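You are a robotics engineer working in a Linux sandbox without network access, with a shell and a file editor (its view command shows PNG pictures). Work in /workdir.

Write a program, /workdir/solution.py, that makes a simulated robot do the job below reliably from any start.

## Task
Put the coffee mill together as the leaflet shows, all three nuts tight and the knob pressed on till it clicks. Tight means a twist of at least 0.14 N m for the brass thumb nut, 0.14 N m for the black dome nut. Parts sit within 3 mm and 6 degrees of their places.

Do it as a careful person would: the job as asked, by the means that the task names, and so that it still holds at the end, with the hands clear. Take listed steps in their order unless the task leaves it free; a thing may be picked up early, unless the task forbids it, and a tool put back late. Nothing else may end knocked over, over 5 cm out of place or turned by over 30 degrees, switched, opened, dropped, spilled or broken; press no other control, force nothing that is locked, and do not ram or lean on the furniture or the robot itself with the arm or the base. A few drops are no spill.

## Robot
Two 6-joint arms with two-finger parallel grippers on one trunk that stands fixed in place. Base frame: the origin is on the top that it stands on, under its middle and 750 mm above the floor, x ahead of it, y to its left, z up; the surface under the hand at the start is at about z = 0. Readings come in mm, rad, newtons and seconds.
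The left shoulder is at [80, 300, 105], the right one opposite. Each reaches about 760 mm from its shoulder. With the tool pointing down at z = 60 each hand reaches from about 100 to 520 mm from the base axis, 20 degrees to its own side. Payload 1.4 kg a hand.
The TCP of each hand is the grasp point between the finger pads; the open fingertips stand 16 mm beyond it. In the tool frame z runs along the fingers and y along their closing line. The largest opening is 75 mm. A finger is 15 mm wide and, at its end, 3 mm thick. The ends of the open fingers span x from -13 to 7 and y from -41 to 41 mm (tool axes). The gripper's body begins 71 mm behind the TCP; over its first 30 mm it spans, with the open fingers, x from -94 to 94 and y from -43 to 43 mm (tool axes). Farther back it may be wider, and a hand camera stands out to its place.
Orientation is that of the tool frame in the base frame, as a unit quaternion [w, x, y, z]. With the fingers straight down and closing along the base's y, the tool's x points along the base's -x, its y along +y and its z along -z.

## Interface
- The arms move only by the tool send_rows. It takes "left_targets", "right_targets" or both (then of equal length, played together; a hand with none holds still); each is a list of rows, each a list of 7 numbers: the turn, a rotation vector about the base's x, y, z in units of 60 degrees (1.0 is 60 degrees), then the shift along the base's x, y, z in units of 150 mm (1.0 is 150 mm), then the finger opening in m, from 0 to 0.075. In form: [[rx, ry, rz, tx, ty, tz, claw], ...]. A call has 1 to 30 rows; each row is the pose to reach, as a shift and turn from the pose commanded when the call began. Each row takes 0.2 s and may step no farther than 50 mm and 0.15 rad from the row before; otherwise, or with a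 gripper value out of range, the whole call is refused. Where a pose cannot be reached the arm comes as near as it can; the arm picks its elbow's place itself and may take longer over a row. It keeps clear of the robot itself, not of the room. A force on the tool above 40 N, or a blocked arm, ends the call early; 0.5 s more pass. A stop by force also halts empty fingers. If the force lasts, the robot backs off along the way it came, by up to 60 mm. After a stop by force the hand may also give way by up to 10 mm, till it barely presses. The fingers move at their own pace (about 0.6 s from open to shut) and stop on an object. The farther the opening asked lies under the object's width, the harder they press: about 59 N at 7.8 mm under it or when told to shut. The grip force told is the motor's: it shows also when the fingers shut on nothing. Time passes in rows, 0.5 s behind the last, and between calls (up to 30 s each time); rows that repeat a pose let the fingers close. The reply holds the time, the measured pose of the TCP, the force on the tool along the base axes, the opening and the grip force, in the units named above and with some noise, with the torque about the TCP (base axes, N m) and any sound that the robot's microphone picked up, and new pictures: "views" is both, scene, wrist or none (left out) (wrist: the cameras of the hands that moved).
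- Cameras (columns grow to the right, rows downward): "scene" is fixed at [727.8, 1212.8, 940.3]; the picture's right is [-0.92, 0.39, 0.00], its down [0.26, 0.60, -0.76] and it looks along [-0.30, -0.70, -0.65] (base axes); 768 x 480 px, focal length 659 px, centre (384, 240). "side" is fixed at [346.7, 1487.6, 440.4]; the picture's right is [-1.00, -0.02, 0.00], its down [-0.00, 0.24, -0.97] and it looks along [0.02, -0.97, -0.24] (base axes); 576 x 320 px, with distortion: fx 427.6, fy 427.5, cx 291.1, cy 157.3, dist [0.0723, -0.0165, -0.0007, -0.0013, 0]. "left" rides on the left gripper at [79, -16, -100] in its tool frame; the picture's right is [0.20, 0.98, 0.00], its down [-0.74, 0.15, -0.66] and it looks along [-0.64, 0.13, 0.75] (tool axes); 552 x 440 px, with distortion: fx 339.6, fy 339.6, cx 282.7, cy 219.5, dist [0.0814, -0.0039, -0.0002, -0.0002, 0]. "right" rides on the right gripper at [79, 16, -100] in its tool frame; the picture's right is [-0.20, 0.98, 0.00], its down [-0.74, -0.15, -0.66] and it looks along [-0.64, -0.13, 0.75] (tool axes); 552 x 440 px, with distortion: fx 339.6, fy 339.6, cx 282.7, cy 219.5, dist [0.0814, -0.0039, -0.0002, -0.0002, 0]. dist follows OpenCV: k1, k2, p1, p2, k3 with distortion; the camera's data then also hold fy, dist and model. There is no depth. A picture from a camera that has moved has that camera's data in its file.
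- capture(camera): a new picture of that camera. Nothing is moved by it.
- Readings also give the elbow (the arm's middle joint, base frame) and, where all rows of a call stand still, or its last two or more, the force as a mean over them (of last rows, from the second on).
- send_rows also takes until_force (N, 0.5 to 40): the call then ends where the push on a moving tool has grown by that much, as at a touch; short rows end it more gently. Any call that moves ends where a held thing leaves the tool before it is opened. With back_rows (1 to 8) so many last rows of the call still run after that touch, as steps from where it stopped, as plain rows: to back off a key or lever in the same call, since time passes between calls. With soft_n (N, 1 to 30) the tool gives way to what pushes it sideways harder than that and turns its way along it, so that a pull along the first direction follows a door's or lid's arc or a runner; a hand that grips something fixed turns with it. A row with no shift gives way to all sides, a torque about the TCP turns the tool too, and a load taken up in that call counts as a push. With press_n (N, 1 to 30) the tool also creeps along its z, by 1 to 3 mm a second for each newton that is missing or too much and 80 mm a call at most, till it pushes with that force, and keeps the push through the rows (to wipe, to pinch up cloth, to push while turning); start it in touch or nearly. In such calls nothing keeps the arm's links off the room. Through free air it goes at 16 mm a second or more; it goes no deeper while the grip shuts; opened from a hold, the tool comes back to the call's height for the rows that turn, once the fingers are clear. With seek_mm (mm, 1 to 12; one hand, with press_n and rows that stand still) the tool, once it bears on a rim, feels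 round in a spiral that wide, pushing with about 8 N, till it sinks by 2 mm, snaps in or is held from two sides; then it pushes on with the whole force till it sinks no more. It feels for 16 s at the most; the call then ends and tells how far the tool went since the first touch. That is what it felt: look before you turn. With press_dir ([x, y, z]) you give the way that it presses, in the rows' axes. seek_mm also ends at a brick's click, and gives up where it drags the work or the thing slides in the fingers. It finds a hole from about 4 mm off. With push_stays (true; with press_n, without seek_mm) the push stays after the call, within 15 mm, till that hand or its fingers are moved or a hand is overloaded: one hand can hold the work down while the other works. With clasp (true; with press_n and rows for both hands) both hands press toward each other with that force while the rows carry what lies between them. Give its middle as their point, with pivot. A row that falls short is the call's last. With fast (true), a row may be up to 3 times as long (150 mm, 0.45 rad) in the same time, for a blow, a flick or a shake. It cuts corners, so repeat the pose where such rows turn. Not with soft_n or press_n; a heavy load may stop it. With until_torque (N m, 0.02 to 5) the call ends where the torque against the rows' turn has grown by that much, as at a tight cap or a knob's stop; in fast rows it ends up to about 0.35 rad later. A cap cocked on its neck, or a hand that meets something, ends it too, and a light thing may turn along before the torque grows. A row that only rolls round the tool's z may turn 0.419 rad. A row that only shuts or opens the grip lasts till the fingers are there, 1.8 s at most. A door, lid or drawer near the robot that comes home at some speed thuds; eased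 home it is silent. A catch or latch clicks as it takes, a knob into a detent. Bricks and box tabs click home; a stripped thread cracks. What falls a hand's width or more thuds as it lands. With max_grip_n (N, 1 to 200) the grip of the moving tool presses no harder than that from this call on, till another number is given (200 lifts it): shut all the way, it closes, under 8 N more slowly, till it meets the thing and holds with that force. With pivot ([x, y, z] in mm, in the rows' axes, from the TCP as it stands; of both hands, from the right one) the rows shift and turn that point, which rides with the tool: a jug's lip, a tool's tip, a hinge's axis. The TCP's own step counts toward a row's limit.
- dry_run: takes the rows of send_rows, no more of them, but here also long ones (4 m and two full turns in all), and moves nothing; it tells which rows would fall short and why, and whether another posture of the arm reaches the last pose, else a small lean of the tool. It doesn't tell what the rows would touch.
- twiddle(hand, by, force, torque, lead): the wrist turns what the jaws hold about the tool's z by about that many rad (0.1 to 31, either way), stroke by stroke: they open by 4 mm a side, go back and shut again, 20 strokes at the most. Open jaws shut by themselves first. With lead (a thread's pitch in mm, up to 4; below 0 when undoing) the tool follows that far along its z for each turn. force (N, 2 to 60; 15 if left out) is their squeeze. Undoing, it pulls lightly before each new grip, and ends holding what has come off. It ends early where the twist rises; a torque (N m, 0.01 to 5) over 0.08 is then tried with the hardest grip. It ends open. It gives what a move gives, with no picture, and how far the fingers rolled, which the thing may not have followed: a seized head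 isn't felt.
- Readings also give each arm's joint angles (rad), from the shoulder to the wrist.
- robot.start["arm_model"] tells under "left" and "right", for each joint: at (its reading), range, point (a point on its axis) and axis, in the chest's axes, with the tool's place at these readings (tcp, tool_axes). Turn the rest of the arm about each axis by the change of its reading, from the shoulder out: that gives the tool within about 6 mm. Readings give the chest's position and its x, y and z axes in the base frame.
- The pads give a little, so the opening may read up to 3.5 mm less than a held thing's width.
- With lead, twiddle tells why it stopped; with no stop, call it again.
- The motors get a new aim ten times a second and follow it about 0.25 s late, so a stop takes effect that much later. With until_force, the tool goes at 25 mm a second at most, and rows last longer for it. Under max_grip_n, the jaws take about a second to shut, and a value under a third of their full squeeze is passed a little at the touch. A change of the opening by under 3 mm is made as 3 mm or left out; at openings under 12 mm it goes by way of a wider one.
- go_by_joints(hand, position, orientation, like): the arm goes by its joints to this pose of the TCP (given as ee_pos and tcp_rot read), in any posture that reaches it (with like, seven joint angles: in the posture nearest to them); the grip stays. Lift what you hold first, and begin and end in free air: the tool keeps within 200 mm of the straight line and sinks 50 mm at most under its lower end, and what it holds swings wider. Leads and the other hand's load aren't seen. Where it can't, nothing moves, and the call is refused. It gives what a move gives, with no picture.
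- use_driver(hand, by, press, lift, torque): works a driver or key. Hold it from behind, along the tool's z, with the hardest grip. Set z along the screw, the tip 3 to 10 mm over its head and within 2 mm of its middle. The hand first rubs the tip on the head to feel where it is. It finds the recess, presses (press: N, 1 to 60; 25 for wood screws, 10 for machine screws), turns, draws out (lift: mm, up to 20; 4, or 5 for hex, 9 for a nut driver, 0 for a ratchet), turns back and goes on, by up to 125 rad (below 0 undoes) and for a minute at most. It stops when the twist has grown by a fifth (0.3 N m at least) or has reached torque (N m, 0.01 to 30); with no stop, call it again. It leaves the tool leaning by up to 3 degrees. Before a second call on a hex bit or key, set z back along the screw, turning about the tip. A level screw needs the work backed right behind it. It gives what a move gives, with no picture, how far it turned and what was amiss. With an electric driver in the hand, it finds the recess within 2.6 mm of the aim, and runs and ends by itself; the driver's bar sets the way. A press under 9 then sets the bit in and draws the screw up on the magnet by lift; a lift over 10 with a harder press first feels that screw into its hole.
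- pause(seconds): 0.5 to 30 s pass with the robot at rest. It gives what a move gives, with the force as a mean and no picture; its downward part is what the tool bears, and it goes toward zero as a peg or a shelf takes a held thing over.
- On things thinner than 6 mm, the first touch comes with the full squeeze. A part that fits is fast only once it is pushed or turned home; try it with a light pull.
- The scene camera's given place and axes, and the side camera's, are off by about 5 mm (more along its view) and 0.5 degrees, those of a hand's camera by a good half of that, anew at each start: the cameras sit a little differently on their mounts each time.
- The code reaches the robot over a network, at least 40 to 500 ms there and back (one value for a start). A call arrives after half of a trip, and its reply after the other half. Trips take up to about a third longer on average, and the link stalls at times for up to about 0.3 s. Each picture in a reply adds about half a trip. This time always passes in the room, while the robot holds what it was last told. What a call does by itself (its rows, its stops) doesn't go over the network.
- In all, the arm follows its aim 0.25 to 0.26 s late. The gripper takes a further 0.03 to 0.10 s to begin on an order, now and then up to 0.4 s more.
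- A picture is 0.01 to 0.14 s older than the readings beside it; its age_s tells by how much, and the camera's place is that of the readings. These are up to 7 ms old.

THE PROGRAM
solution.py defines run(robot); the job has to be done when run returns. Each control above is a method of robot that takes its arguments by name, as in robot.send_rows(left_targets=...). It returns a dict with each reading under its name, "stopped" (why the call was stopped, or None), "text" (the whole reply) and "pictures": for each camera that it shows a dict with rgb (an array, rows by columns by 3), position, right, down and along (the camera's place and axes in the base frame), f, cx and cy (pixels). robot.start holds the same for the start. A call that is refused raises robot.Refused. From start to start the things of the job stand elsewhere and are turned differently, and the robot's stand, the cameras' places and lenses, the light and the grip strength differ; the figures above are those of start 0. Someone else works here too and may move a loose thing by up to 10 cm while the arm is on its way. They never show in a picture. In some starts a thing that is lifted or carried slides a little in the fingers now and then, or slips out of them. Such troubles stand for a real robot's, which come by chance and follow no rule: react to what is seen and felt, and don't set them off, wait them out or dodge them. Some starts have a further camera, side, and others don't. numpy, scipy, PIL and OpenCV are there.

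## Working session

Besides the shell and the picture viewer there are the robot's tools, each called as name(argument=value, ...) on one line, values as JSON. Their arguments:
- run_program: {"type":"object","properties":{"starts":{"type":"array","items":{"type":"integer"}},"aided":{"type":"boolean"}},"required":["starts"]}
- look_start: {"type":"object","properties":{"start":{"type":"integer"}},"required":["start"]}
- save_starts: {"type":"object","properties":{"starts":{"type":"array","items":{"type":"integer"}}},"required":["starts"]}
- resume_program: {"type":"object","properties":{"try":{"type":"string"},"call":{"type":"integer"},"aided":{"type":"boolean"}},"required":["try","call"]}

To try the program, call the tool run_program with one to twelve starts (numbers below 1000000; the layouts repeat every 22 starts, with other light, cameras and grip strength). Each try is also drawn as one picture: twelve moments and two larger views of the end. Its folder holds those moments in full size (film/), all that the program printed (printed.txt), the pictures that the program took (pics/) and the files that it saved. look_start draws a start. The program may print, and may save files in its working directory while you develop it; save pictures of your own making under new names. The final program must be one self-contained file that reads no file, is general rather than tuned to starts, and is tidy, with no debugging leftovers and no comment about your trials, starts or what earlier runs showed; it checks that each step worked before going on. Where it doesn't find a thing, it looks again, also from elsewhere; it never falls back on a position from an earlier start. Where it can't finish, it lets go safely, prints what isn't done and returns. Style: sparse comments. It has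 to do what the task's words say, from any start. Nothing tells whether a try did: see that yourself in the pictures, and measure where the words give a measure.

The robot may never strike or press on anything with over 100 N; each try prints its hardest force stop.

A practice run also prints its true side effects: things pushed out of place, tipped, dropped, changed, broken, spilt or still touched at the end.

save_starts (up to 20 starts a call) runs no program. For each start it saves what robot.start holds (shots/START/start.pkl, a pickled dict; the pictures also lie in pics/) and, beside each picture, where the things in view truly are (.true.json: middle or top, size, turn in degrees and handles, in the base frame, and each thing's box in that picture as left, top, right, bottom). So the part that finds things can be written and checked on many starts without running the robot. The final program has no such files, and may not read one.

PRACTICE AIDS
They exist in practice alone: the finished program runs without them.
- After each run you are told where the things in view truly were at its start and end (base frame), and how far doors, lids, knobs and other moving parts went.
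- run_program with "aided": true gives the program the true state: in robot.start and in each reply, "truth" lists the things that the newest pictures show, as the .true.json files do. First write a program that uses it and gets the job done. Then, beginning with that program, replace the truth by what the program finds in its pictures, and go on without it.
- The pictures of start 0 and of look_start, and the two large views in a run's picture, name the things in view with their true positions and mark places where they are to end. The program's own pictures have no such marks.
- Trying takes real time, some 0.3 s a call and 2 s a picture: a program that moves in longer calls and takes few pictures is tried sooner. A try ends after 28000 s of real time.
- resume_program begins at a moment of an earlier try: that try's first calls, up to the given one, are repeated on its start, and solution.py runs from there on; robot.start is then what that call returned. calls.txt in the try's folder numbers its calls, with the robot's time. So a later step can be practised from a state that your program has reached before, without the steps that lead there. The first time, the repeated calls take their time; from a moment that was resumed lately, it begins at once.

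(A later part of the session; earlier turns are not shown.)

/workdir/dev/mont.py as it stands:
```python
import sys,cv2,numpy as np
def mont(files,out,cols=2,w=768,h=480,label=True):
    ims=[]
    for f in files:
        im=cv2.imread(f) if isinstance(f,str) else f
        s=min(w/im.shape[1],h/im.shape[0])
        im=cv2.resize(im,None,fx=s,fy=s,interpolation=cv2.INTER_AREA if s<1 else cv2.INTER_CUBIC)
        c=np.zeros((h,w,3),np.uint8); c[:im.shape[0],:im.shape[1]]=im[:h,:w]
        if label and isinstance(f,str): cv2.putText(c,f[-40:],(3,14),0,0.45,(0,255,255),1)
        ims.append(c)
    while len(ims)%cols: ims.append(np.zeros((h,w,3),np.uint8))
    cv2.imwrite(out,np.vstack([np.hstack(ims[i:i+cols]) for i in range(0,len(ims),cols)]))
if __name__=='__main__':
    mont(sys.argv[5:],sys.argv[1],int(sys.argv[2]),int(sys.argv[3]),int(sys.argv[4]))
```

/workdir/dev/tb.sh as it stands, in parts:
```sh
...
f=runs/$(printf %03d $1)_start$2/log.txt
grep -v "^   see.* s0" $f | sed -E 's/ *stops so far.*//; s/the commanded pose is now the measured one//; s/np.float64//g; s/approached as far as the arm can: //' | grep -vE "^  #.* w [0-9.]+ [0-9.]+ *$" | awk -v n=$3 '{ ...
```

```bash
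cd /workdir; cat src/60_world.py
```

```text
# ---------------------------------------------------------------- the table and what is on it

SEEN = 0.56
ON_TABLE = spread((3, 3, 0.1), (0.1, 0.1, 3))
SKIN = finger_skin()
POLE, HEAD = (vec(0, 0, 90), vec(-160, 0, 545)), vec(-110, 0, 640)
GAZES = [rx(0.29) @ ry(aside) for aside in (0, 0.22, -0.22, 0.42, -0.42)]
MIDWAY = vec(0, -0.18, 1.5, 1.33, 0, 0)
AVERTED = vec(0, 0.05, 0.8, 1.4, 0, 0)


class Thing:
    """A part, or the easel. Its pose counts from its parent: an arm, another thing or the table (None)."""

    def __init__(self, belief, name, solid):
        self.belief, self.name, self.kind, self.solid = belief, name, name.split()[0], solid
        self.node, self.parent, self.known, self.done = belief.add(ON_TABLE), None, False, False
        self.slack, self.hint, self.fast = ON_TABLE, None, False
        self.height = solid.hi[2] + 14 * (name == "spindle")
        self.skin = solid.P[np.unique(np.round(solid.P / 6), axis=0, return_index=True)[1]]

    def tool(self):
        return self.node.value() if self.parent is None else self.parent.tool() @ self.node.value()

    @property
    def T(self):
        return self.node.T if self.parent is None else self.parent.T @ self.node.T

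    @property
    def middle(self):
        return apply(self.T, self.solid.middle)

    @property
    def top(self):
        return apply(self.T, self.solid.hull)[:, 2].max()

    def hang(self, parent, slack):
        U = self.tool()
        self.belief.assign(self.node, U if parent is None else parent.tool().inverse() @ U)
        self.parent, self.slack = parent, slack

    def put(self, T, cov, parent=None, slack=ON_TABLE):
        self.belief.reset(self.node, T, cov)
        self.parent, self.slack, self.known = parent, slack, True

    def lay(self, T, mm):
        """Note that it lies on the table about as T has it."""
        T = self.solid.resting(*apply(T, self.solid.middle)[:2], self.solid.level(T))
        self.put(T, self.solid.sliding(T, mm, 4), None, self.solid.sliding(T, 3, 4))
        self.done = self.fast = False

    def lose(self, near):
        self.hang(None, ON_TABLE)
        self.known, self.hint = False, near

    @property
    def root(self):
        return self.parent.root if isinstance(self.parent, Thing) else self

    def on(self, other):
        return self is other or isinstance(self.parent, Thing) and self.parent.on(other)


def balls(arm, q, width):
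    """Middles and radii of balls that cover an arm; the hand's come first, and their number."""
    frames = arm.frames(q, True)
    y, half = -17.0 * arm.side, max(32.0, width / 2 + 8)
    hand = [(a, b, -79, 19) for a in (-78, -55, -32, -10) for b in np.linspace(-half, half, 5)]
    hand += [(87, y, -107, 21), (50, y, -112, 10), (15, y, -118, 10), (-44, 0, -118, 32), (-44, 0, -160, 32)]
    fingers = [np.c_[(SKIN + (0, width / 2, 0)) * (1, s, 1), np.zeros(len(SKIN))] for s in (1, -1)]
    hand = np.vstack(fingers + [hand])
    shoulder, elbow, wrist = (frames[k][:3, 3] for k in (1, 2, 3))
    P = np.vstack([apply(frames[6] @ arm.wander.T, hand[:, :3]), apply(frames[4], [(45, 0, 0), (70, 0, 0), (0, 0, 38)]),
                   np.linspace(wrist, elbow, 6), np.linspace(elbow, shoulder, 6)[1:4]])
    return P, np.r_[hand[:, 3], 33, 33, 33, 38, [42] * 8], len(hand) + 2


def outer_balls(arm, q, width):
    P, r, _ = balls(arm, q, width)
    some = (r > 0) | (np.arange(len(r)) % 5 == 0)
    shoulder, column = [*arm.frames(q)[1][:3, 3], 46], [*arm.base[:2, 3], 45, 42]
    return np.vstack([np.c_[P[some], np.maximum(r[some], 5)], shoulder, column])


def self_room(arm, q, P, r):
    """The least gap between some balls and the arm's own foot, column and upper arm."""
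    post, (shoulder, elbow) = arm.base[:3, 3], (T[:3, 3] for T in arm.frames(q)[1:3])
    foot = np.linalg.norm(np.maximum(np.abs(P - post * (1, 1, 0)) - (0, 77, 43), 0), axis=1)
    column, upper_arm = segment_distance(P, post * (1, 1, 0), post), segment_distance(P, shoulder, elbow)
    return (np.min([foot - 31, column - 55, upper_arm - 36], 0) - r).min()


def apart(a, b):
    return (cdist(a[:, :3], b[:, :3]) - a[:, 3:] - b[:, 3]).min()


def blocked(P, eye, shape):
    """Which of the points P are hidden from the eye by one of some balls."""
    return np.array([np.any(segment_distance(shape[:, :3], p, eye) < shape[:, 3]) for p in P])


def segment_distance(P, a, b):
    t = np.clip((P - a) @ (b - a) / ((b - a) @ (b - a)), 0, 1)
    return np.linalg.norm(P - a - t[:, None] * (b - a), axis=1)


def explore(arm, ends, free, rng):
    """Grow random trees of postures from both ends till they meet. Gives the way after the first end, or None."""
    trees = [[(q, [q])] for q in ends]

    def grow(tree, goal, most):
        q, way = min(tree, key=lambda node: norm((node[0] - goal) * LEVER))
        new = q + (goal - q) * min(1.0, most / (norm((goal - q) * LEVER) + 1e-6))
        if arm.leeway(new) > min(0.02, arm.leeway(q)) and free(q, new):
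            tree.append((new, way + [new]))
            return True
        return False

    for n in range(900):
        tree, other = trees[n % 2], trees[1 - n % 2]
        goal = RAISED + (ends[0] + (ends[1] - ends[0]) * rng.random()) * (1, 0, 0, 0, 0, 1)
        goal = (goal if n % 6 < 4 else ends[n % 2]) + rng.normal(size=6) * 130 / LEVER
        if grow(tree, goal, rng.uniform(30, 130)) and grow(other, tree[-1][0], np.inf):
            way = trees[0][-1][1] + trees[1][-1][1][-2::-1]
            for k in range(len(way) - 2, 0, -1):
                if norm((way[k + 1] - way[k - 1]) * LEVER) < 260 and free(way[k - 1], way[k + 1]):
                    del way[k]
            return way[1:]
    return None


class World:
    def __init__(self, robot):
        self.robot, self.belief, self.solids = robot, Belief(), kit()
        self.left, self.right = self.arms = [Arm(robot, name, self.belief) for name in ("left", "right")]
        names = ["easel", "body", "drawer", "hopper", "lid", "block", "spindle", "crank", "ring", "wheel", "knob",
                 "dome", "nut 1", "nut 2"]
        self.things = {name: Thing(self.belief, name, self.solids[name.split()[0]]) for name in names}
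        self.scene = self.belief.add(spread((4, 4, 8), 0.5), Picture(robot.start["pictures"]["scene"]).given)
        self.mast = Thing(self.belief, "mast", self.solids["mast"])
        self.mast.put(np.eye(4), spread((5, 5, 1.5), 0.3), None, spread(3, 0.3))
        self.fingers = [Solid([finger(s)], 2) for s in (1, -1)]
        self.slide = Solid([box(*SLIDE)], 8, 4)
        self.jaws = Solid([finger(1, OPEN), finger(-1, OPEN)], 1)
        self.jaws.keep_edges(self.jaws.P[:, 2] > np.where(self.jaws.P[:, 0] > 0, -48, -40))
        self.rng, self.table = np.random.default_rng(1), None

    def __getitem__(self, name):
        return self.things[name]

    def other(self, arm):
        return self.right if arm is self.left else self.left

    # ------------------------------------------------------------ room to move

    def obstacles(self, arm=None, skip=()):
        """Solids and their poses; a fitted crank that has swung out of sight may be anywhere on its circle."""
        things = [t for t in self.things.values() if t not in skip and (arm is None or t.parent is not arm)]
        return [(t.solid, t.T) if t.known else (self.solids["sweep"], t.T) for t in things
                if t.known or t.done and t.name == "crank"]

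    def floor(self):
        """The height up to which things may stand that haven't been found."""
        lost = [t for t in self.things.values() if not t.known and t.name != "easel"]
        riders = [t.top for t in self.things.values() if t.known and any(t.on(other) for other in lost)]
        return max([t.height for t in lost] + riders, default=0.0)

    def rooms(self, arm, path, width, load=None, obstacles=None, floor=None, alone=False):
        """For each posture, the least gap between the arm, with a load (thing, pose in the tool), and all else."""
        points, own, post = [], [], arm.base[:3, 3]
        for q in path:
            P, r, hand = balls(arm, q, width)
            if load:
                extra = apply(arm.place(q) @ load[1], load[0].skin)
                P, r, hand = np.vstack([extra, P]), np.r_[np.zeros(len(extra)), r], hand + len(extra)
            own.append(self_room(arm, q, P[:hand], r[:hand]))
            points.append(P)
        P, r = np.vstack(points), np.tile(r, len(path))
        gap = np.minimum(segment_distance(P, *POLE) - 26, np.linalg.norm(P - HEAD, axis=1) - 120)
        floor, upper_arm = self.floor() if floor is None else floor, np.hypot(*(P - post).T[:2]) < 110
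        gap = np.minimum(gap, P[:, 2] - np.where(upper_arm, min(floor, 120), floor))
        if self.table is not None:
            gap = np.minimum(gap, self.unknown(arm, P))
        other = self.other(arm)
        Q = outer_balls(other, other.rest if alone else other.q, other.width)
        near = np.all((P > Q[:, :3].min(0) - 150) & (P < Q[:, :3].max(0) + 150), 1)
        if near.any():
            gap[near] = np.minimum(gap[near], (cdist(P[near], Q[:, :3]) - Q[:, 3]).min(1) - 10)
        for solid, T in [(self.mast.solid, self.mast.T)] + (self.obstacles(arm) if obstacles is None else obstacles):
            near = np.linalg.norm(P - apply(T, solid.middle), axis=1) - r < solid.radius + 40
            if near.any():
                gap[near] = np.minimum(gap[near], solid.distance(apply(inv(T), P[near])))
        return np.minimum((gap - r).reshape(len(path), -1).min(1), own)

    def unknown(self, arm, P):
        """How far points stay from where others' things may stand, beside ours, or a wall, behind the easel."""
        beyond, (x, y, _) = self.beyond_table(P), apply(inv(self["easel"].T), P).T
        wall = np.max([125 - y - 0.2 * np.abs(x), 45 - beyond, 262 - np.hypot(*(P - arm.base[:3, 3]).T[:2])], 0)
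        return np.minimum(wall, np.maximum(170 - beyond, P[:, 2] - 135))

    def mark_table(self):
        """Take as the free table only what lies between the things that have been seen on it."""
        P = [apply(t.T, t.solid.hull)[:, :2] for t in self.things.values() if t.known]
        P += [circle(40, 8, *self.left.base[:2, 3]), circle(40)]
        self.table = ConvexHull(np.vstack(P + ([] if self.table is None else [self.table.points[self.table.vertices]])))

    def beyond_table(self, P):
        return (P[..., :2] @ self.table.equations[:, :2].T + self.table.equations[:, 2]).max(-1)

    def room(self, *arguments, **options):
        return self.rooms(*arguments, **options).min()

    def carried(self, arm):
        return arm.held and (arm.held, arm.held.node.T)

    def route(self, arm, goal, roam=False):
        """Joint values to pass on the way to a goal; where the way is long, above all that is loose."""
        width, load, obstacles = max(arm.width, arm.opening), self.carried(arm), self.obstacles(arm)
        tops = [t.top for t in self.things.values() if t.known and not (t.done or t is arm.held or t.name == "easel")]
        height = np.clip(max(tops, default=0) + 16, 60, 135) if load else 135
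        ends = np.array([arm.q, goal])
        have = self.rooms(arm, ends, width, load, obstacles) - 1.5

        def free(a, b):
            path = np.linspace(a, b, 2 + int(norm((b - a) * LEVER) / 18))
            need = np.minimum((have + slope * cdist(path * LEVER, ends * LEVER)).min(1), most)
            return np.all(self.rooms(arm, path, width, load, obstacles) > need)

        def raised(q):
            low, high = (v + q * (1, 0, 0, 0, 0, 1) for v in (MIDWAY, RAISED))
            return [q + (low - q) * t for t in (0, 0.1, 0.2, 0.3, 0.45, 0.7)] + list(np.linspace(low, high, 4))

        def aloft(q):
            T = arm.place(q)
            P = apply(T, [(0, 0, TIP), (87, 0, -107)])
            lowest = apply(T @ load[1], load[0].skin)[:, 2].min() if load else np.inf
            return min(P[0, 2], P[1, 2] - 21, lowest) > height

        for slope, most in ((0.08, 20), (0.03, 12), (0, 5)):
            if norm((goal - arm.q) * LEVER) < 160 and free(arm.q, goal):
                return [goal]
            options = [[v for v in raised(q) if not roam and aloft(v) and free(q, v)] for q in ends]
            for (_, a), (_, b) in sorted(itertools.product(*map(enumerate, options)), key=lambda p: p[0][0] + p[1][0]):
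                if free(a, b):
                    return [a, b, goal]
            way = explore(arm, ends, free, self.rng)
            if way:
                return way
        raise Stuck(f"no free way for the {arm.name} arm")

    def travel(self, arm, goal, alone=True):
        """Take the arm to joint values; the other arm first makes way unless both are at work."""
        if goal is None:
            raise Stuck(f"the {arm.name} hand cannot reach")
        if alone:
            self.park(self.other(arm))
        for attempt in range(4):
            way = self.route(arm, goal, attempt > 1)
            whole = arm.follow([b for a, b in zip([arm.q] + way, way[:-1]) if norm(b - a) > 0.01] + [goal])
            if whole or norm((goal - arm.q) * LEVER) < 25:
                return
        raise Stuck(f"the {arm.name} arm is held up")

    def park(self, arm):
        if norm((arm.q - arm.rest) * LEVER) > 30:
            self.travel(arm, arm.rest, False)

    def stand_back(self, thing=None):
        """Park both arms; one that has the thing at its foot leans away from it. Gives whether an arm moved."""
        before = [arm.q for arm in self.arms]
        for arm in self.arms if thing else ():
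            away = (arm.base[:3, 3] - thing.middle)[:2]
            q = np.clip(AVERTED + (bearing(away), 0, 0, 0, 0, 0), arm.lo + 0.1, arm.hi - 0.1)
            if norm(away) < 180 and self.room(arm, [q], OPEN, alone=True) > 25:
                arm.rest = q
        for arm in sorted(self.arms, key=lambda a: a.T[2, 3]):
            self.park(arm)
        return any(arm.q is not q for arm, q in zip(self.arms, before))

    def open(self, arm, opening):
        """Set the empty fingers, once they are clear of everything."""
        for attempt in range(3):
            if min(self.room(arm, [arm.q], width) for width in np.linspace(arm.width, opening, 4)) > 5:
                break
            if attempt < 2:
                self.rise(arm, 25)
            else:
                self.park(arm)
        arm.jaws(opening)

    def rise(self, arm, height):
        """Lift the hand straight up, or as nearly so as the arm allows."""
        ways = (UP, unit(UP - arm.T[:3, 2]), -arm.T[:3, 2])
        for within, way, share in itertools.product((2, 12), ways, (1, 0.7)):
            path = arm.straight(arm.T, shifted(arm.T, way * height * share), 9, within)
            if path:
                arm.follow(path, 10)
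                return

    def attach(self, arm, thing, point):
        """Note that the fingers have shut on a point of a thing, which centres and squares it."""
        T = inv(arm.T) @ thing.T
        at_point = inv(T) @ pose(apply(T, point))
        A = adjoint(at_point)
        thing.hang(arm, A @ spread((1.2, 0.5, 1.2), (1, 2.5, 1.2)) @ A.T)
        arm.held, arm.held_width = thing, arm.width
        self.belief.loosen(thing.node, A @ spread((0.4, 2, 0.3), (1.5, 0.5, 2)) @ A.T)
        U, axis = thing.node.value() @ at_point, T[:3, 2]
        square = pose(U.T[:3, 3] * (1, 0, 1), rot(np.cross(axis, unit(axis * (1, 0, 1)))))
        self.belief.tell(U, square, (FREE, 0.3, FREE), (1.0 if abs(axis[1]) < 0.2 else FREE, FREE, FREE))

    def spin(self, yaw):
        """Note that the spindle has been turned so that the crank points about this way."""
        node = self["spindle"].node
        node.T = node.T @ flat(0, 0, yaw - yaw_of(self["crank"].T))
        self.belief.loosen(node, spread(0.0, (0, 0, 10)))

    # ------------------------------------------------------------ looking

    def hand(self, arm):
        fingers = [(f, arm.T @ pose((0, s * arm.width / 2, 0))) for f, s in zip(self.fingers, (1, -1))]
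        return fingers + [(self.slide, arm.T)]

    def hands(self, camera, arm=None):
        """The grippers' parts as (solid, pose in the camera's axes, margin)."""
        return [(solid, inv(camera) @ T, 0.6 if a is arm else 1.5 if a.held else 12)
                for a in self.arms for solid, T in self.hand(a)]

    def trunk(self):
        """Balls for the columns that may hide something from a hand's camera."""
        columns = [(*a.base[:2, 3], z, 52) for a in self.arms for z in (0, 50, 105)]
        return np.array(columns + [(0, 0, 20, 52), (0, 0, 80, 32)])

    def screens(self, camera, arm=None, skip=None):
        """All that may hide a thing."""
        things = [t for t in (*self.things.values(), self.mast) if t.known and t is not skip]
        return self.hands(camera, arm) + [
            (t.solid, inv(camera) @ t.T, -0.3 if t.parent or skip and skip.parent else 1.0) for t in things]

    def measure(self, pic, camera, thing, arm=None, slack=None, need=SEEN):
        """Refine a thing's pose, and the camera's, on one picture. Gives the fit, or None."""
        slack = thing.slack if slack is None else slack
        U = camera().inverse() @ thing.tool()
        fit = locate(pic, thing.solid, U.T, self.belief.spread(U) + slack, self.screens(camera().T, arm, thing),
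                     self.rng)
        if fit is None or fit.score < need * thing.solid.crisp:
            return None
        info, pull = fit.blunted()
        fit.moved = surprise(self.belief.spread(U), twist(U.T, fit.T), info, pull) > 18
        if fit.moved:
            self.belief.loosen(thing.node, slack)
        self.belief.update(U, fit.T, info, pull)
        return fit

    def snap(self, arm):
        return Picture(self.robot.capture(camera=arm.name)["pictures"][arm.name])

    def sight(self, pic, arm, thing):
        """Measure a thing; where it isn't as expected, allow for a greater shift."""
        fit = self.measure(pic, arm.camera, thing, arm)
        for times in (16, 64) if thing is arm.held and thing.solid.radius > 35 else (16,):
            fit = fit or self.measure(pic, arm.camera, thing, arm, times * thing.slack, SEEN + 0.08)
        if fit and thing.name == "ring" and not thing.parent and self.orient(pic, arm, thing, fit):
            return self.measure(pic, arm.camera, thing, arm)
        return fit

    def orient(self, pic, arm, ring, fit):
        """The ring's lugs hardly show from afar. Turn it in the belief if it fits better so, and say whether."""
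        screens, cov = self.screens(arm.camera().T, arm, ring), spread(0.5, (1, 1, 8))
        starts = (fit.T @ flat(0, 0, turn) for turn in np.arange(2, 11) * PI / 12)
        best = max((Fit(pic, ring.solid, T, T, cov, screens) for T in starts), key=lambda f: f.score)
        if best.score < fit.score + 0.025:
            return False
        self.belief.assign(ring.node, ring.node.value() @ flat(0, 0, yaw_of(inv(fit.T) @ best.T)))
        self.belief.loosen(ring.node, spread(0, (0, 0, 5)))
        return True

    def look(self, arm, *things, keen=()):
        """Take a picture and refine what the hand holds, then the given things, large ones first."""
        things += (self.mast,) * any(norm(t.middle[:2]) < 130 + t.solid.radius and not t.parent for t in keen)
        pic, things = self.snap(arm), sorted({*things, *keen} - {arm.held}, key=lambda t: (-t.solid.radius, t.name))
        fits = {arm.held: self.sight(pic, arm, arm.held)} if arm.held else {}
        for t in things:
            if t.known:
                fits[t] = self.sight(pic, arm, t) if t in keen else self.measure(pic, arm.camera, t, arm)
        return fits

    def near(self, point):
        return [t for t in self.things.values() if t.known and t.name != "easel" and not (t.done and t.name == "ring")
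                and norm((t.middle - point) * (1, 1, 0.5)) < 130 + t.solid.radius]

    def watch(self, arm, part=None, keenly=False, eye=None):
        """Look at what a hand holds and at all that is joined to a part. Gives whether each of the two showed."""
        root = part and part.root
        joined = [t for t in self.things.values() if t.on(root) and not (t.name == "ring" and self["hopper"].done)]
        fits = self.look(eye or arm, *joined, keen=[part] * keenly + [arm.held] * bool(eye))
        proofs = joined if part is root or part.name == "spindle" else [part]
        return bool(fits.get(arm.held)), any(map(fits.get, proofs))

    def watch_across(self, arm, part, point):
        """The same with the other hand's camera as well, from the side. Gives whether the part showed."""
        eye, held = self.other(arm), arm.held
        own, toward = unit(point - arm.camera().T[:3, 3]), bearing(point - eye.base[:3, 3])
        skip = [t for t in self.things.values() if t is held or t.solid.distance(apply(inv(t.T), [point]))[0] < 8]
        wishes = [unit(rz(toward + turn) @ (1, 0, -0.5)) for turn in (0, 0.9, -0.9, 1.8, -1.8)]
        views = (self.vantage(eye, point, wish, 140 + held.solid.radius, skip, own) for wish in wishes)
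        try:
            self.travel(eye, next((q for q in views if q is not None), None), False)
        except Stuck:
            self.park(eye)
            return False
        self.belief.loosen(held.node, about(held.solid.middle, spread(1.5, 1.5)))
        self.watch(arm, part)
        found = self.watch(arm, part, True, eye)[1]
        self.park(eye)
        return found

    def confirm(self, arm, part):
        sought = part.root if part.name == "spindle" else part
        if not self.check(arm, sought):
            raise Stuck(f"the {sought.name} is not where it was")

    def check(self, arm, thing):
        """Whether a thing is about where it was thought to be; if not, it counts as lost."""
        if self.look(arm, *self.near(thing.middle), keen=[thing]).get(thing):
            return True
        back, toward = arm.q, unit((thing.middle - arm.base[:3, 3]) * (1, 1, 0))
        riders = [t for t in self.things.values() if t.on(thing)]
        views = [self.vantage(arm, thing.middle, rz(side) @ toward - 1.2 * UP, 130 + thing.solid.radius, riders)
                 for side in (0.7, -0.7)]
        if thing.done and all(q is None for q in views):
            return True
        for q in views:
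            if q is not None:
                self.travel(arm, q, False)
                if self.look(arm, *self.near(thing.middle), keen=[thing]).get(thing):
                    self.travel(arm, back, False)
                    return True
        if thing.parent is self["block"]:
            thing.parent.lose(thing.parent.middle)
        thing.lose(thing.middle)
        return False

    def vantage(self, arm, point, wish, far=190.0, skip=(), across=UP):
        """A posture from which the hand camera sees a point: as nearly along `wish` as it can, not along `across`."""
        n, noise = 30000, self.rng.normal
        ways = unit(unit(wish) + noise(size=(n, 3)) * self.rng.uniform(0, 0.7, (n, 1)))
        sides, times = unit(np.cross(ways, noise(size=(n, 3)))), 1 + np.abs(noise(0, 0.8, n))
        C = np.tile(np.eye(4), (n, 1, 1))
        C[:, :3] = np.stack([sides, np.cross(ways, sides), ways, point - ways * far * times[:, None]], 2)
        gaze = np.arange(n) % len(GAZES)
        T = C @ np.array([inv(arm.mount.T @ pose(R=R)) for R in GAZES])[gaze]
        cost = np.arccos(np.minimum(ways @ unit(wish), 1)) + 0.5 * times + 0.4 * T[:, 2, 2] + 0.2 * ((gaze + 1) // 2)
        cost += 0.15 * arm.strain(arm.backward(T))
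        obstacles, load, trunk = self.obstacles(arm), self.carried(arm), self.trunk()
        blinds = self.obstacles(arm, skip) + self.hand(self.other(arm))
        cramped = np.linalg.norm(np.stack([C, T])[..., :2, 3] - arm.base[:2, 3], axis=2).min(0) < 110
        cost[cramped | (ways[:, 2] > -0.35) | (ways @ across > 0.65) | (T[:, 2, 3] < self.floor() + 25)] = np.inf
        order = np.argsort(cost)[:min(4000, np.isfinite(cost).sum())]
        for solid, at in blinds:
            order = order[~solid.hides(apply(inv(at), C[order, :3, 3]), apply(inv(at), point))]
        for k in order[:250]:
            at = load and inv(T[k] @ load[1])
            if load and load[0].solid.hides(apply(at, [point]), apply(at, C[k, :3, 3]))[0]:
                continue
            q = None if blocked([point], C[k, :3, 3], trunk)[0] else arm.solve(T[k], 0.05)
            if q is not None and self.room(arm, [q], max(arm.width, arm.opening), load, obstacles) > 14:
                return q
        return None

    def wake(self, arm):
        """Correct the hand camera's place by the outline of the open fingers, and lift the hand."""
        U, pic = arm.mount.value().inverse(), Picture(self.robot.start["pictures"][arm.name])
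        fit = locate(pic, self.jaws, U.T, self.belief.spread(U) + spread(0.3, 0.1), (), self.rng)
        if fit and fit.score > 0.6:
            self.belief.update(U, fit.T, *fit.blunted())
        arm.anchor(arm.q)
        arm.follow([arm.q + (0, -0.15, -0.09, 0, 0, 0), RAISED + arm.q * (1, 0, 0, 0, 0, 0)])
```

```bash
cd /workdir; sed -n '/see#250/,/TROUBLE.*not found/p' runs/058_start370/log.txt | sed -E 's/ *stops so far.*//; s/np.float64//g' | cut -c1-170 | head -120; ls runs/058_start370 runs/058_start370/o | head -40
```

```text
runs/058_start370:
arm.pkl
calls.txt
ck_body.pkl
ck_survey.pkl
film
film.png
log.txt
o
pics
printed.txt
solution.py
start.pkl

runs/058_start370/o:
0009.jpg
0012.jpg
0016.jpg
0018.jpg
0024.jpg
0026.jpg
0028.jpg
0030.jpg
0039.jpg
0049.jpg
0051.jpg
0057.jpg
0059.jpg
0061.jpg
0067.jpg
0069.jpg
0075.jpg
0078.jpg
0080.jpg
0082.jpg
0088.jpg
0091.jpg
0097.jpg
0103.jpg
0105.jpg
```

```bash
cd /workdir; cat dev/pv.py; cd dev; python pv.py 058_start370 255 300 12; cd ..; sed -n '/def choose_site/,/def to_site/p;/def pushing/,/^    def [a-z]/p' src/75_planning.py
```

```text
from V import *
from mont import mont
run=sys.argv[1];a,b=int(sys.argv[2]),int(sys.argv[3]);k=int(sys.argv[4]) if len(sys.argv)>4 else 6
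ims=[]
for n,c,pic,qs in pictures(run):
    if a<=n<=b and len(ims)<k:
        im=np.ascontiguousarray((255*(pic.rgb[:,:,::-1]/255.)**.75).astype('uint8')[::(-1 if c!='scene' else 1),::(-1 if c!='scene' else 1)]);cv2.putText(im,str(n),(5,20),0,.7,(0,255,255),2);ims.append(im)
mont(ims,'/workdir/view/a.png',min(3,len(ims)),520,410)
    def pushing(self, drawer, only=None):
        """An arm and its tool poses (above, before the knob, with the drawer shut) to push the drawer in."""
        world, options = self.world, []
        home, obstacles = world["body"].T @ pose(SEATS["drawer"].place), world.obstacles(skip=[drawer])
        before = home @ pose((0, min(0, (inv(home) @ drawer.T)[1, 3]) - 12, 0))
        for arm, heading, lean in itertools.product([only] if only else world.arms, (0, PI), range(-24, 37, 6)):
            G = turned(PUSHER.tool(heading, lean * DEG), vec(10 * DEG, 0, 0), vec(0, -31, 13))
            poses = [lifted(before @ G, RISE), before @ G, home @ G]
            path = [arm.solve(T, 0.05) for T in poses]
            if all(q is not None for q in path) and world.room(arm, path, 0, None, obstacles, alone=True) > 2:
                options.append((max(arm.strain(q) for q in path) + (lean * DEG) ** 2, arm, poses))
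        if not options:
            raise Stuck("the drawer cannot be pushed in")
        return min(options, key=lambda o: o[0])[1:]

    # ------------------------------------------------------------ turning a nut

    def mill(self, site, names=("body", "drawer", "spindle", "hopper")):
    def choose_site(self):
        """Choose where the mill is built: both arms reach it there and the drawer has room to go in."""
        world, body, left = self.world, self.world["body"], self.world.left
        sites = np.array([flat(*body.T[:2, 3], yaw_of(body.T))] + [
            flat(*(left.base[:2, 3] + far * rz(swing * DEG)[:2, 0]), yaw)
            for far in range(240, 390, 20) for swing in range(-78, 19, 4) for yaw in TURNS])
        moved = np.arange(len(sites)) > 0
        cost = moved * 3 + np.linalg.norm(sites[:, :3, 3] - body.T[:3, 3], axis=1) / 400
        cost += (np.maximum(np.linalg.norm(sites[:, :3, 3] - world.right.base[:3, 3], axis=1) - 600, 0) / 90) ** 2
        cost += (np.maximum(275 - np.linalg.norm(sites[:, :2, 3] - left.base[:2, 3], axis=1), 0) / 35) ** 2
        fixed = np.vstack([self.feet] + [self.outline(world[n]) for n in ("easel", "block") if world[n].known])
        cost[gaps(sites, LANE, fixed) < 10] = np.inf
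        cost[moved & ((gaps(sites, FOOT, fixed) < 22) | ~self.on_table(sites, FOOT))] = np.inf
        for thing, blocks, gap in self.in_the_way(sites, moved):
            cost += np.where(blocks, 2 + (thing.solid.radius > 60), np.maximum(45 - gap, 0) / 45)
        sites, moved, cost = (a[np.isfinite(cost)] for a in (sites, moved, cost))
        for name, weight in (("drawer", 0.7), ("hopper", 0.3), ("knob", 0.7)):
            seat, thing = SEATS[name], world[name]
            ways = sites[:, None] @ np.array(seat.way(self.home(name, np.eye(4))))
            relays = [1.5 * np.isinf(self.ease(arm, thing, [[thing.T]])) * (name == "drawer") for arm in world.arms]
            cost += np.min([weight * self.ease(arm, thing, ways, seat) + relay + (arm is not left)
                            for arm, relay in zip(world.arms, relays)], (0, 2))
        lifts = [self.ease(arm, body, np.stack([sites, lifted(sites, RISE)], 1)) +
                 self.ease(arm, body, [[body.T, lifted(body.T, 32)]]) for arm in world.arms]
        cost += np.where(moved, 0.3 * np.min(lifts, (0, 2)), 0)
        for _ in range(40):
            k = np.argmin(cost)
            if not np.isfinite(cost[k]):
                break
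            blockers = [thing for thing, blocks, _ in self.in_the_way(sites[[k]], moved[[k]]) if blocks[0]]
            if (not moved[k] or self.to_site(sites[k], blockers)) and self.workable(sites[k]):
                self.site = sites[k]
                return bool(moved[k])
            close = np.linalg.norm(sites[:, :3, 3] - sites[k, :3, 3], axis=1) < 30
            cost[close & (sites[:, :3, 0] @ sites[k, :3, 0] > 0.9)] += 1.5
            cost[k] = np.inf
        raise Stuck("there is no room to build the mill")
```

View /workdir/view/a.png

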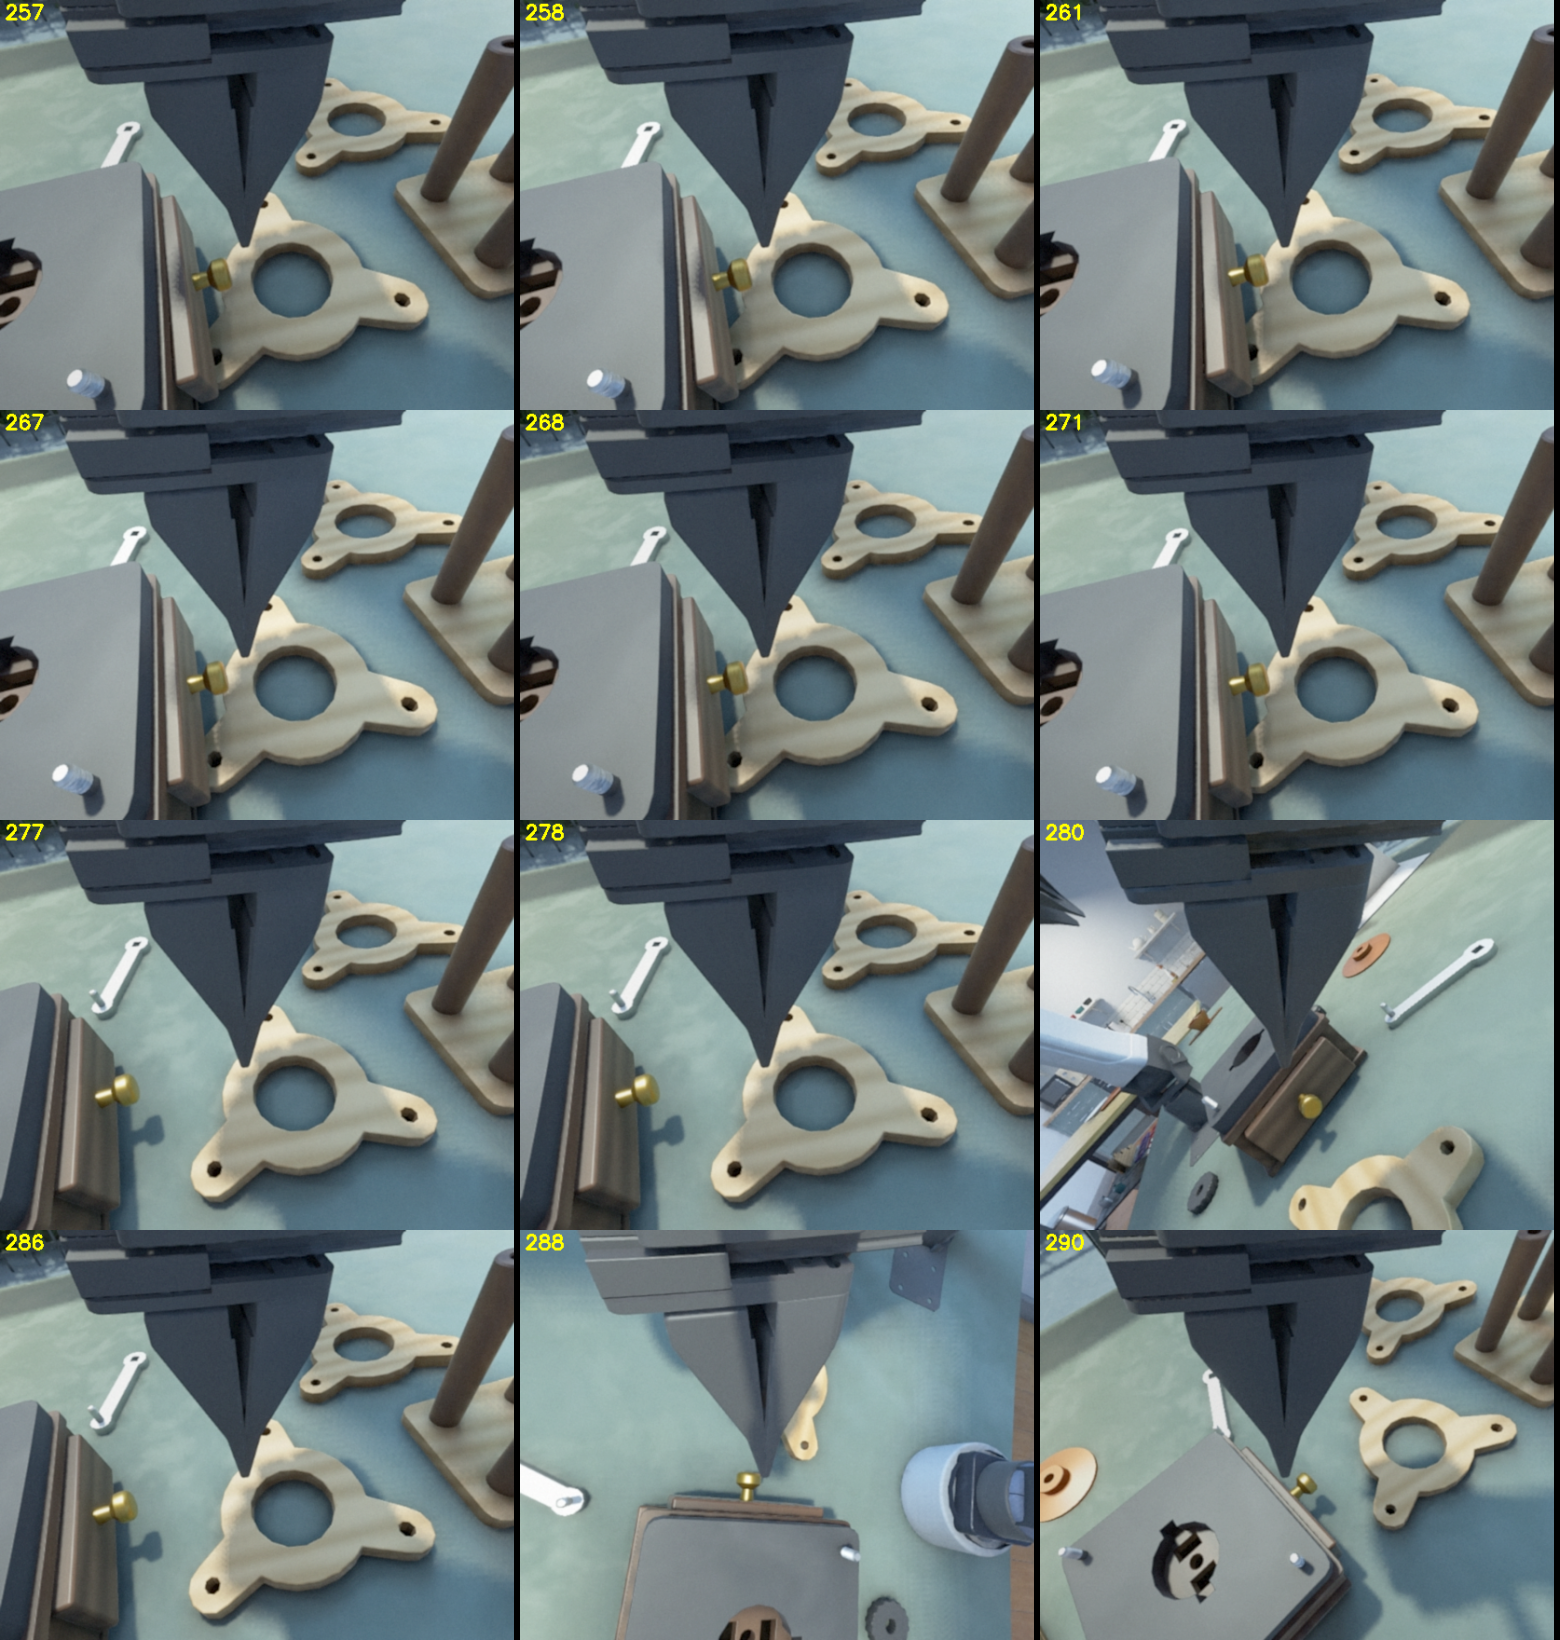

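```bash
cd /workdir; grep -E "see#(2[3-9][0-9]|3[0-2][0-9]) |seated|TROUBLE|in_seat|LOST" runs/058_start370/log.txt | grep -E "body|drawer|TROUBLE" | sed -E 's/ *stops so far.*//; s/np.float64//g' | cut -c1-150 | head -90; grep -n "drawer" src/25_parts.py src/80_handling.py src/75_planning.py
```

```text
   see#236 drawer s0.63 p0.60 inn [-0.2  0.7 -0.1  0.9  0.3  0.1] 
   see#246 body s0.49 p0.18 inn [-0.2 -0.8  4.6  0.1 -0.8 -3.1] MOVED
   see#246 drawer s0.54 p0.47 inn [6.  2.1 0.6 5.7 1.2 2.5] MOVED
   see#251 drawer s0.71 p0.50 inn [-0.8  1.   5.2 -2.   0.1 -0.2] 
   see#257 body FAILED 0.39 p0.20 [-1.  -3.8 -3.1  1.4 -0.8  0.1]
   see#257 drawer FAILED 0.39 p0.36 [-1.4  7.7  1.2 -0.9 -0.   0.5]
   see#258 body s0.62 p0.21 inn [-4.5 -4.2 -0.3  2.5 -0.4  1.4] MOVED
   see#258 drawer s0.60 p0.35 inn [ 7.4  4.9 -2.6 -0.9  0.5  1.3] MOVED
  seated (np.False_, 'drawer', array([ 5.3 , -2.44, -0.07]), 'tilt 0.7', None)
   see#261 body s0.57 p0.25 inn [ 0.6  1.5 -0.3  0.9 -0.4 -0.3] 
   see#261 drawer s0.65 p0.37 inn [ 0.4  0.5 -1.3 -0.5  0.4  0.2] 
   see#267 body s0.60 p0.24 inn [-0.3  1.   0.2  0.4 -0.1  0.2] 
   see#267 drawer s0.64 p0.27 inn [ 5.4 -0.3 -0.4 -1.4  0.7  0.4] MOVED
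   see#268 body s0.60 p0.25 inn [-0.2  0.7  0.2  0.4  0.2  0.2] 
   see#268 drawer s0.64 p0.27 inn [ 0.3 -0.3 -0.4 -0.8  0.2 -0. ] 
  seated (False, 'drawer', array([ 4.83, -0.31,  0.16]), 'tilt 1.0', None)
   see#271 body s0.60 p0.25 inn [ 1.2 -0.  -0.1  0.2 -0.  -0. ] 
   see#271 drawer s0.64 p0.27 inn [ 0.9 -0.6 -0.4 -0.6  0.1 -0.1] 
   see#277 body FAILED 0.11 p0.24 [-0.2 -0.9  0.2 -0.2 -0.2 -0.4]
   see#277 drawer FAILED 0.07 p0.26 [-1.5  0.5 -0.1 -0.   0.2  0.6]
   see#278 body FAILED 0.13 p0.24 [-0.3 11.1 -0.  -0.1  0.  -5. ]
   see#278 drawer FAILED 0.07 p0.26 [-1.4 -0.4 -0.2 -0.8  0.4  0.3]
   see#278 drawer FAILED 0.16 p0.26 [-5.8 29.5 -0.9 -1.5 -0.5 -4.3]
   see#280 body FAILED 0.30 p0.72 [11.7 13.8  8.   2.8 -0.1 -3. ]
   see#280 drawer s0.50 p0.26 inn [-3.8 21.1  8.9  0.1 -2.   2.8] MOVED
  seated (np.False_, 'drawer', array([-0.35, 18.18,  0.35]), 'tilt 1.1', None)
!! TROUBLE Stuck('the drawer is not in its place') call 281 work advance advance
   see#286 body FAILED 0.14 p0.33 [ 1.9  4.3 -0.9 -0.4 -0.3  6.8]
   see#288 body FAILED 0.26 p0.76 [15.  -3.5 -5.8  0.2 -1.5  7.4]
   see#290 body FAILED 0.15 p0.72 [ 7.1  0.5  2.1 -0.5 -0.2  8.3]
  lose ('LOST', 'drawer', array([197.,  59.,  31.]))
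!! TROUBLE Stuck('the drawer is not in its place') call 290 work advance advance
   see#294 body FAILED 0.09 p0.95 [-8.4  4.   0.7  0.6 -0.3  4. ]
   see#294 body FAILED 0.16 p0.95 [-6.9 35.3  3.1 -0.   0.1  4.1]
   see#296 body FAILED 0.16 p0.94 [-3.5  8.7 -1.7  0.8 -0.5  7.1]
   see#296 body FAILED 0.22 p0.94 [ 1.3 40.6  0.4 -0.1  1.2 -4. ]
   see#298 body FAILED 0.17 p0.97 [ 9.6  5.3 -0.6 -0.2 -0.6  0.2]
   see#300 body FAILED 0.15 p0.94 [11.8 -1.6 -0.8 -0.1 -0.4  0.9]
   see#303 body FAILED 0.12 p0.66 [12.8 -0.8 -4.7 -0.  -0.1  2.6]
   see#310 body FAILED 0.13 p0.97 [ 7.9 -2.8  0.4 -0.9  0.1 -2.9]
   see#312 body FAILED 0.16 p0.48 [ 6.4  5.7 -1.6  0.4 -0.3 -2.7]
   see#325 body FAILED 0.10 p0.41 [ 2.4  3.1 -1.8  0.1  0.6 -4.1]
   see#327 body FAILED 0.13 p0.95 [ 5.8 11.6  0.7  0.6 -0.5  2.4]
!! TROUBLE Stuck('not found: drawer') call 396 work advance advance find_lost
!! TROUBLE Stuck('not found: drawer') call 493 work advance advance find_lost
!! TROUBLE Stuck('not found: drawer') call 591 work advance advance find_lost
!! TROUBLE Stuck('not found: drawer') call 687 work advance advance find_lost
!! TROUBLE Stuck('not found: drawer') call 791 work advance advance find_lost
!! TROUBLE Stuck('not found: drawer') call 890 work advance advance find_lost
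src/25_parts.py:25:    drawer = [box(-44.45, 44.45, 0, 107.35, 0, 35.6), box(-39.6, 39.6, 0, 102.45, 4.2, 35.6, True),
src/25_parts.py:53:    return {"body": Solid(body, 2, 1.5, crisp=0.8), "drawer": Solid(drawer, 2, 1.5, crisp=0.85),
src/75_planning.py:43:    "drawer": [Hold(31, 7.9, (0, 180), (0, -3.95), 12)] + [
src/75_planning.py:61:    "drawer": Seat("body", (0, FRONT, SILL), [107.4], 109, 1.5, 38, 31, pose((0, 107.35, 0)) @ FORWARD, (0, 4.5)),
src/75_planning.py:238:        if not world["drawer"].done and thing.name != "drawer":
src/75_planning.py:368:    def pushing(self, drawer, only=None):
src/75_planning.py:369:        """An arm and its tool poses (above, before the knob, with the drawer shut) to push the drawer in."""
src/75_planning.py:371:        home, obstacles = world["body"].T @ pose(SEATS["drawer"].place), world.obstacles(skip=[drawer])
src/75_planning.py:372:        before = home @ pose((0, min(0, (inv(home) @ drawer.T)[1, 3]) - 12, 0))
src/75_planning.py:380:            raise Stuck("the drawer cannot be pushed in")
src/75_planning.py:385:    def mill(self, site, names=("body", "drawer", "spindle", "hopper")):
src/75_planning.py:477:            yield thing, moved & (foot < 22) | (lane < 10) & (thing.name != "drawer"), foot
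src/75_planning.py:482:        drawer, seat = world["drawer"], SEATS["drawer"]
src/75_planning.py:483:        way = seat.way(self.home("drawer", site))
src/75_planning.py:484:        if not any(self.passage(arm, drawer, way, grip, obstacles) for arm in world.arms
src/75_planning.py:485:                   for grip in np.flatnonzero(np.isfinite(self.ease(arm, drawer, [way], seat)[0]))):
src/75_planning.py:491:        """Choose where the mill is built: both arms reach it there and the drawer has room to go in."""
src/75_planning.py:506:        for name, weight in (("drawer", 0.7), ("hopper", 0.3), ("knob", 0.7)):
src/75_planning.py:509:            relays = [1.5 * np.isinf(self.ease(arm, thing, [[thing.T]])) * (name == "drawer") for arm in world.arms]
```

```bash
cd /workdir/dev; cat > ov.py <<'E'
import sys,cv2
from mont import mont
ims=[]
for n in sys.argv[2:]:
    im=cv2.imread(f'/workdir/runs/{sys.argv[1]}/o/{int(n):04d}.jpg')
    if im is not None: ims.append(im)
mont(ims,'/workdir/view/a.png',min(3,len(ims)),520,410)
E
ls ../runs/058_start370/o | sed -n '/022/,/031/p' | tr '\n' ' '; python ov.py 058_start370 222 257 261 271 288 290
```

```text
0227.jpg 0236.jpg 0246.jpg 0251.jpg 0257.jpg 0258.jpg 0261.jpg 0267.jpg 0268.jpg 0271.jpg 0277.jpg 0278.jpg 0280.jpg 0286.jpg 0288.jpg 0290.jpg 0294.jpg 0296.jpg 0298.jpg 0300.jpg 0303.jpg 0308.jpg 0310.jpg [ WARN:0@0.008] global loadsave.cpp:275 findDecoder imread_('/workdir/runs/058_start370/o/0222.jpg'): can't open/read file: check file path/integrity
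```

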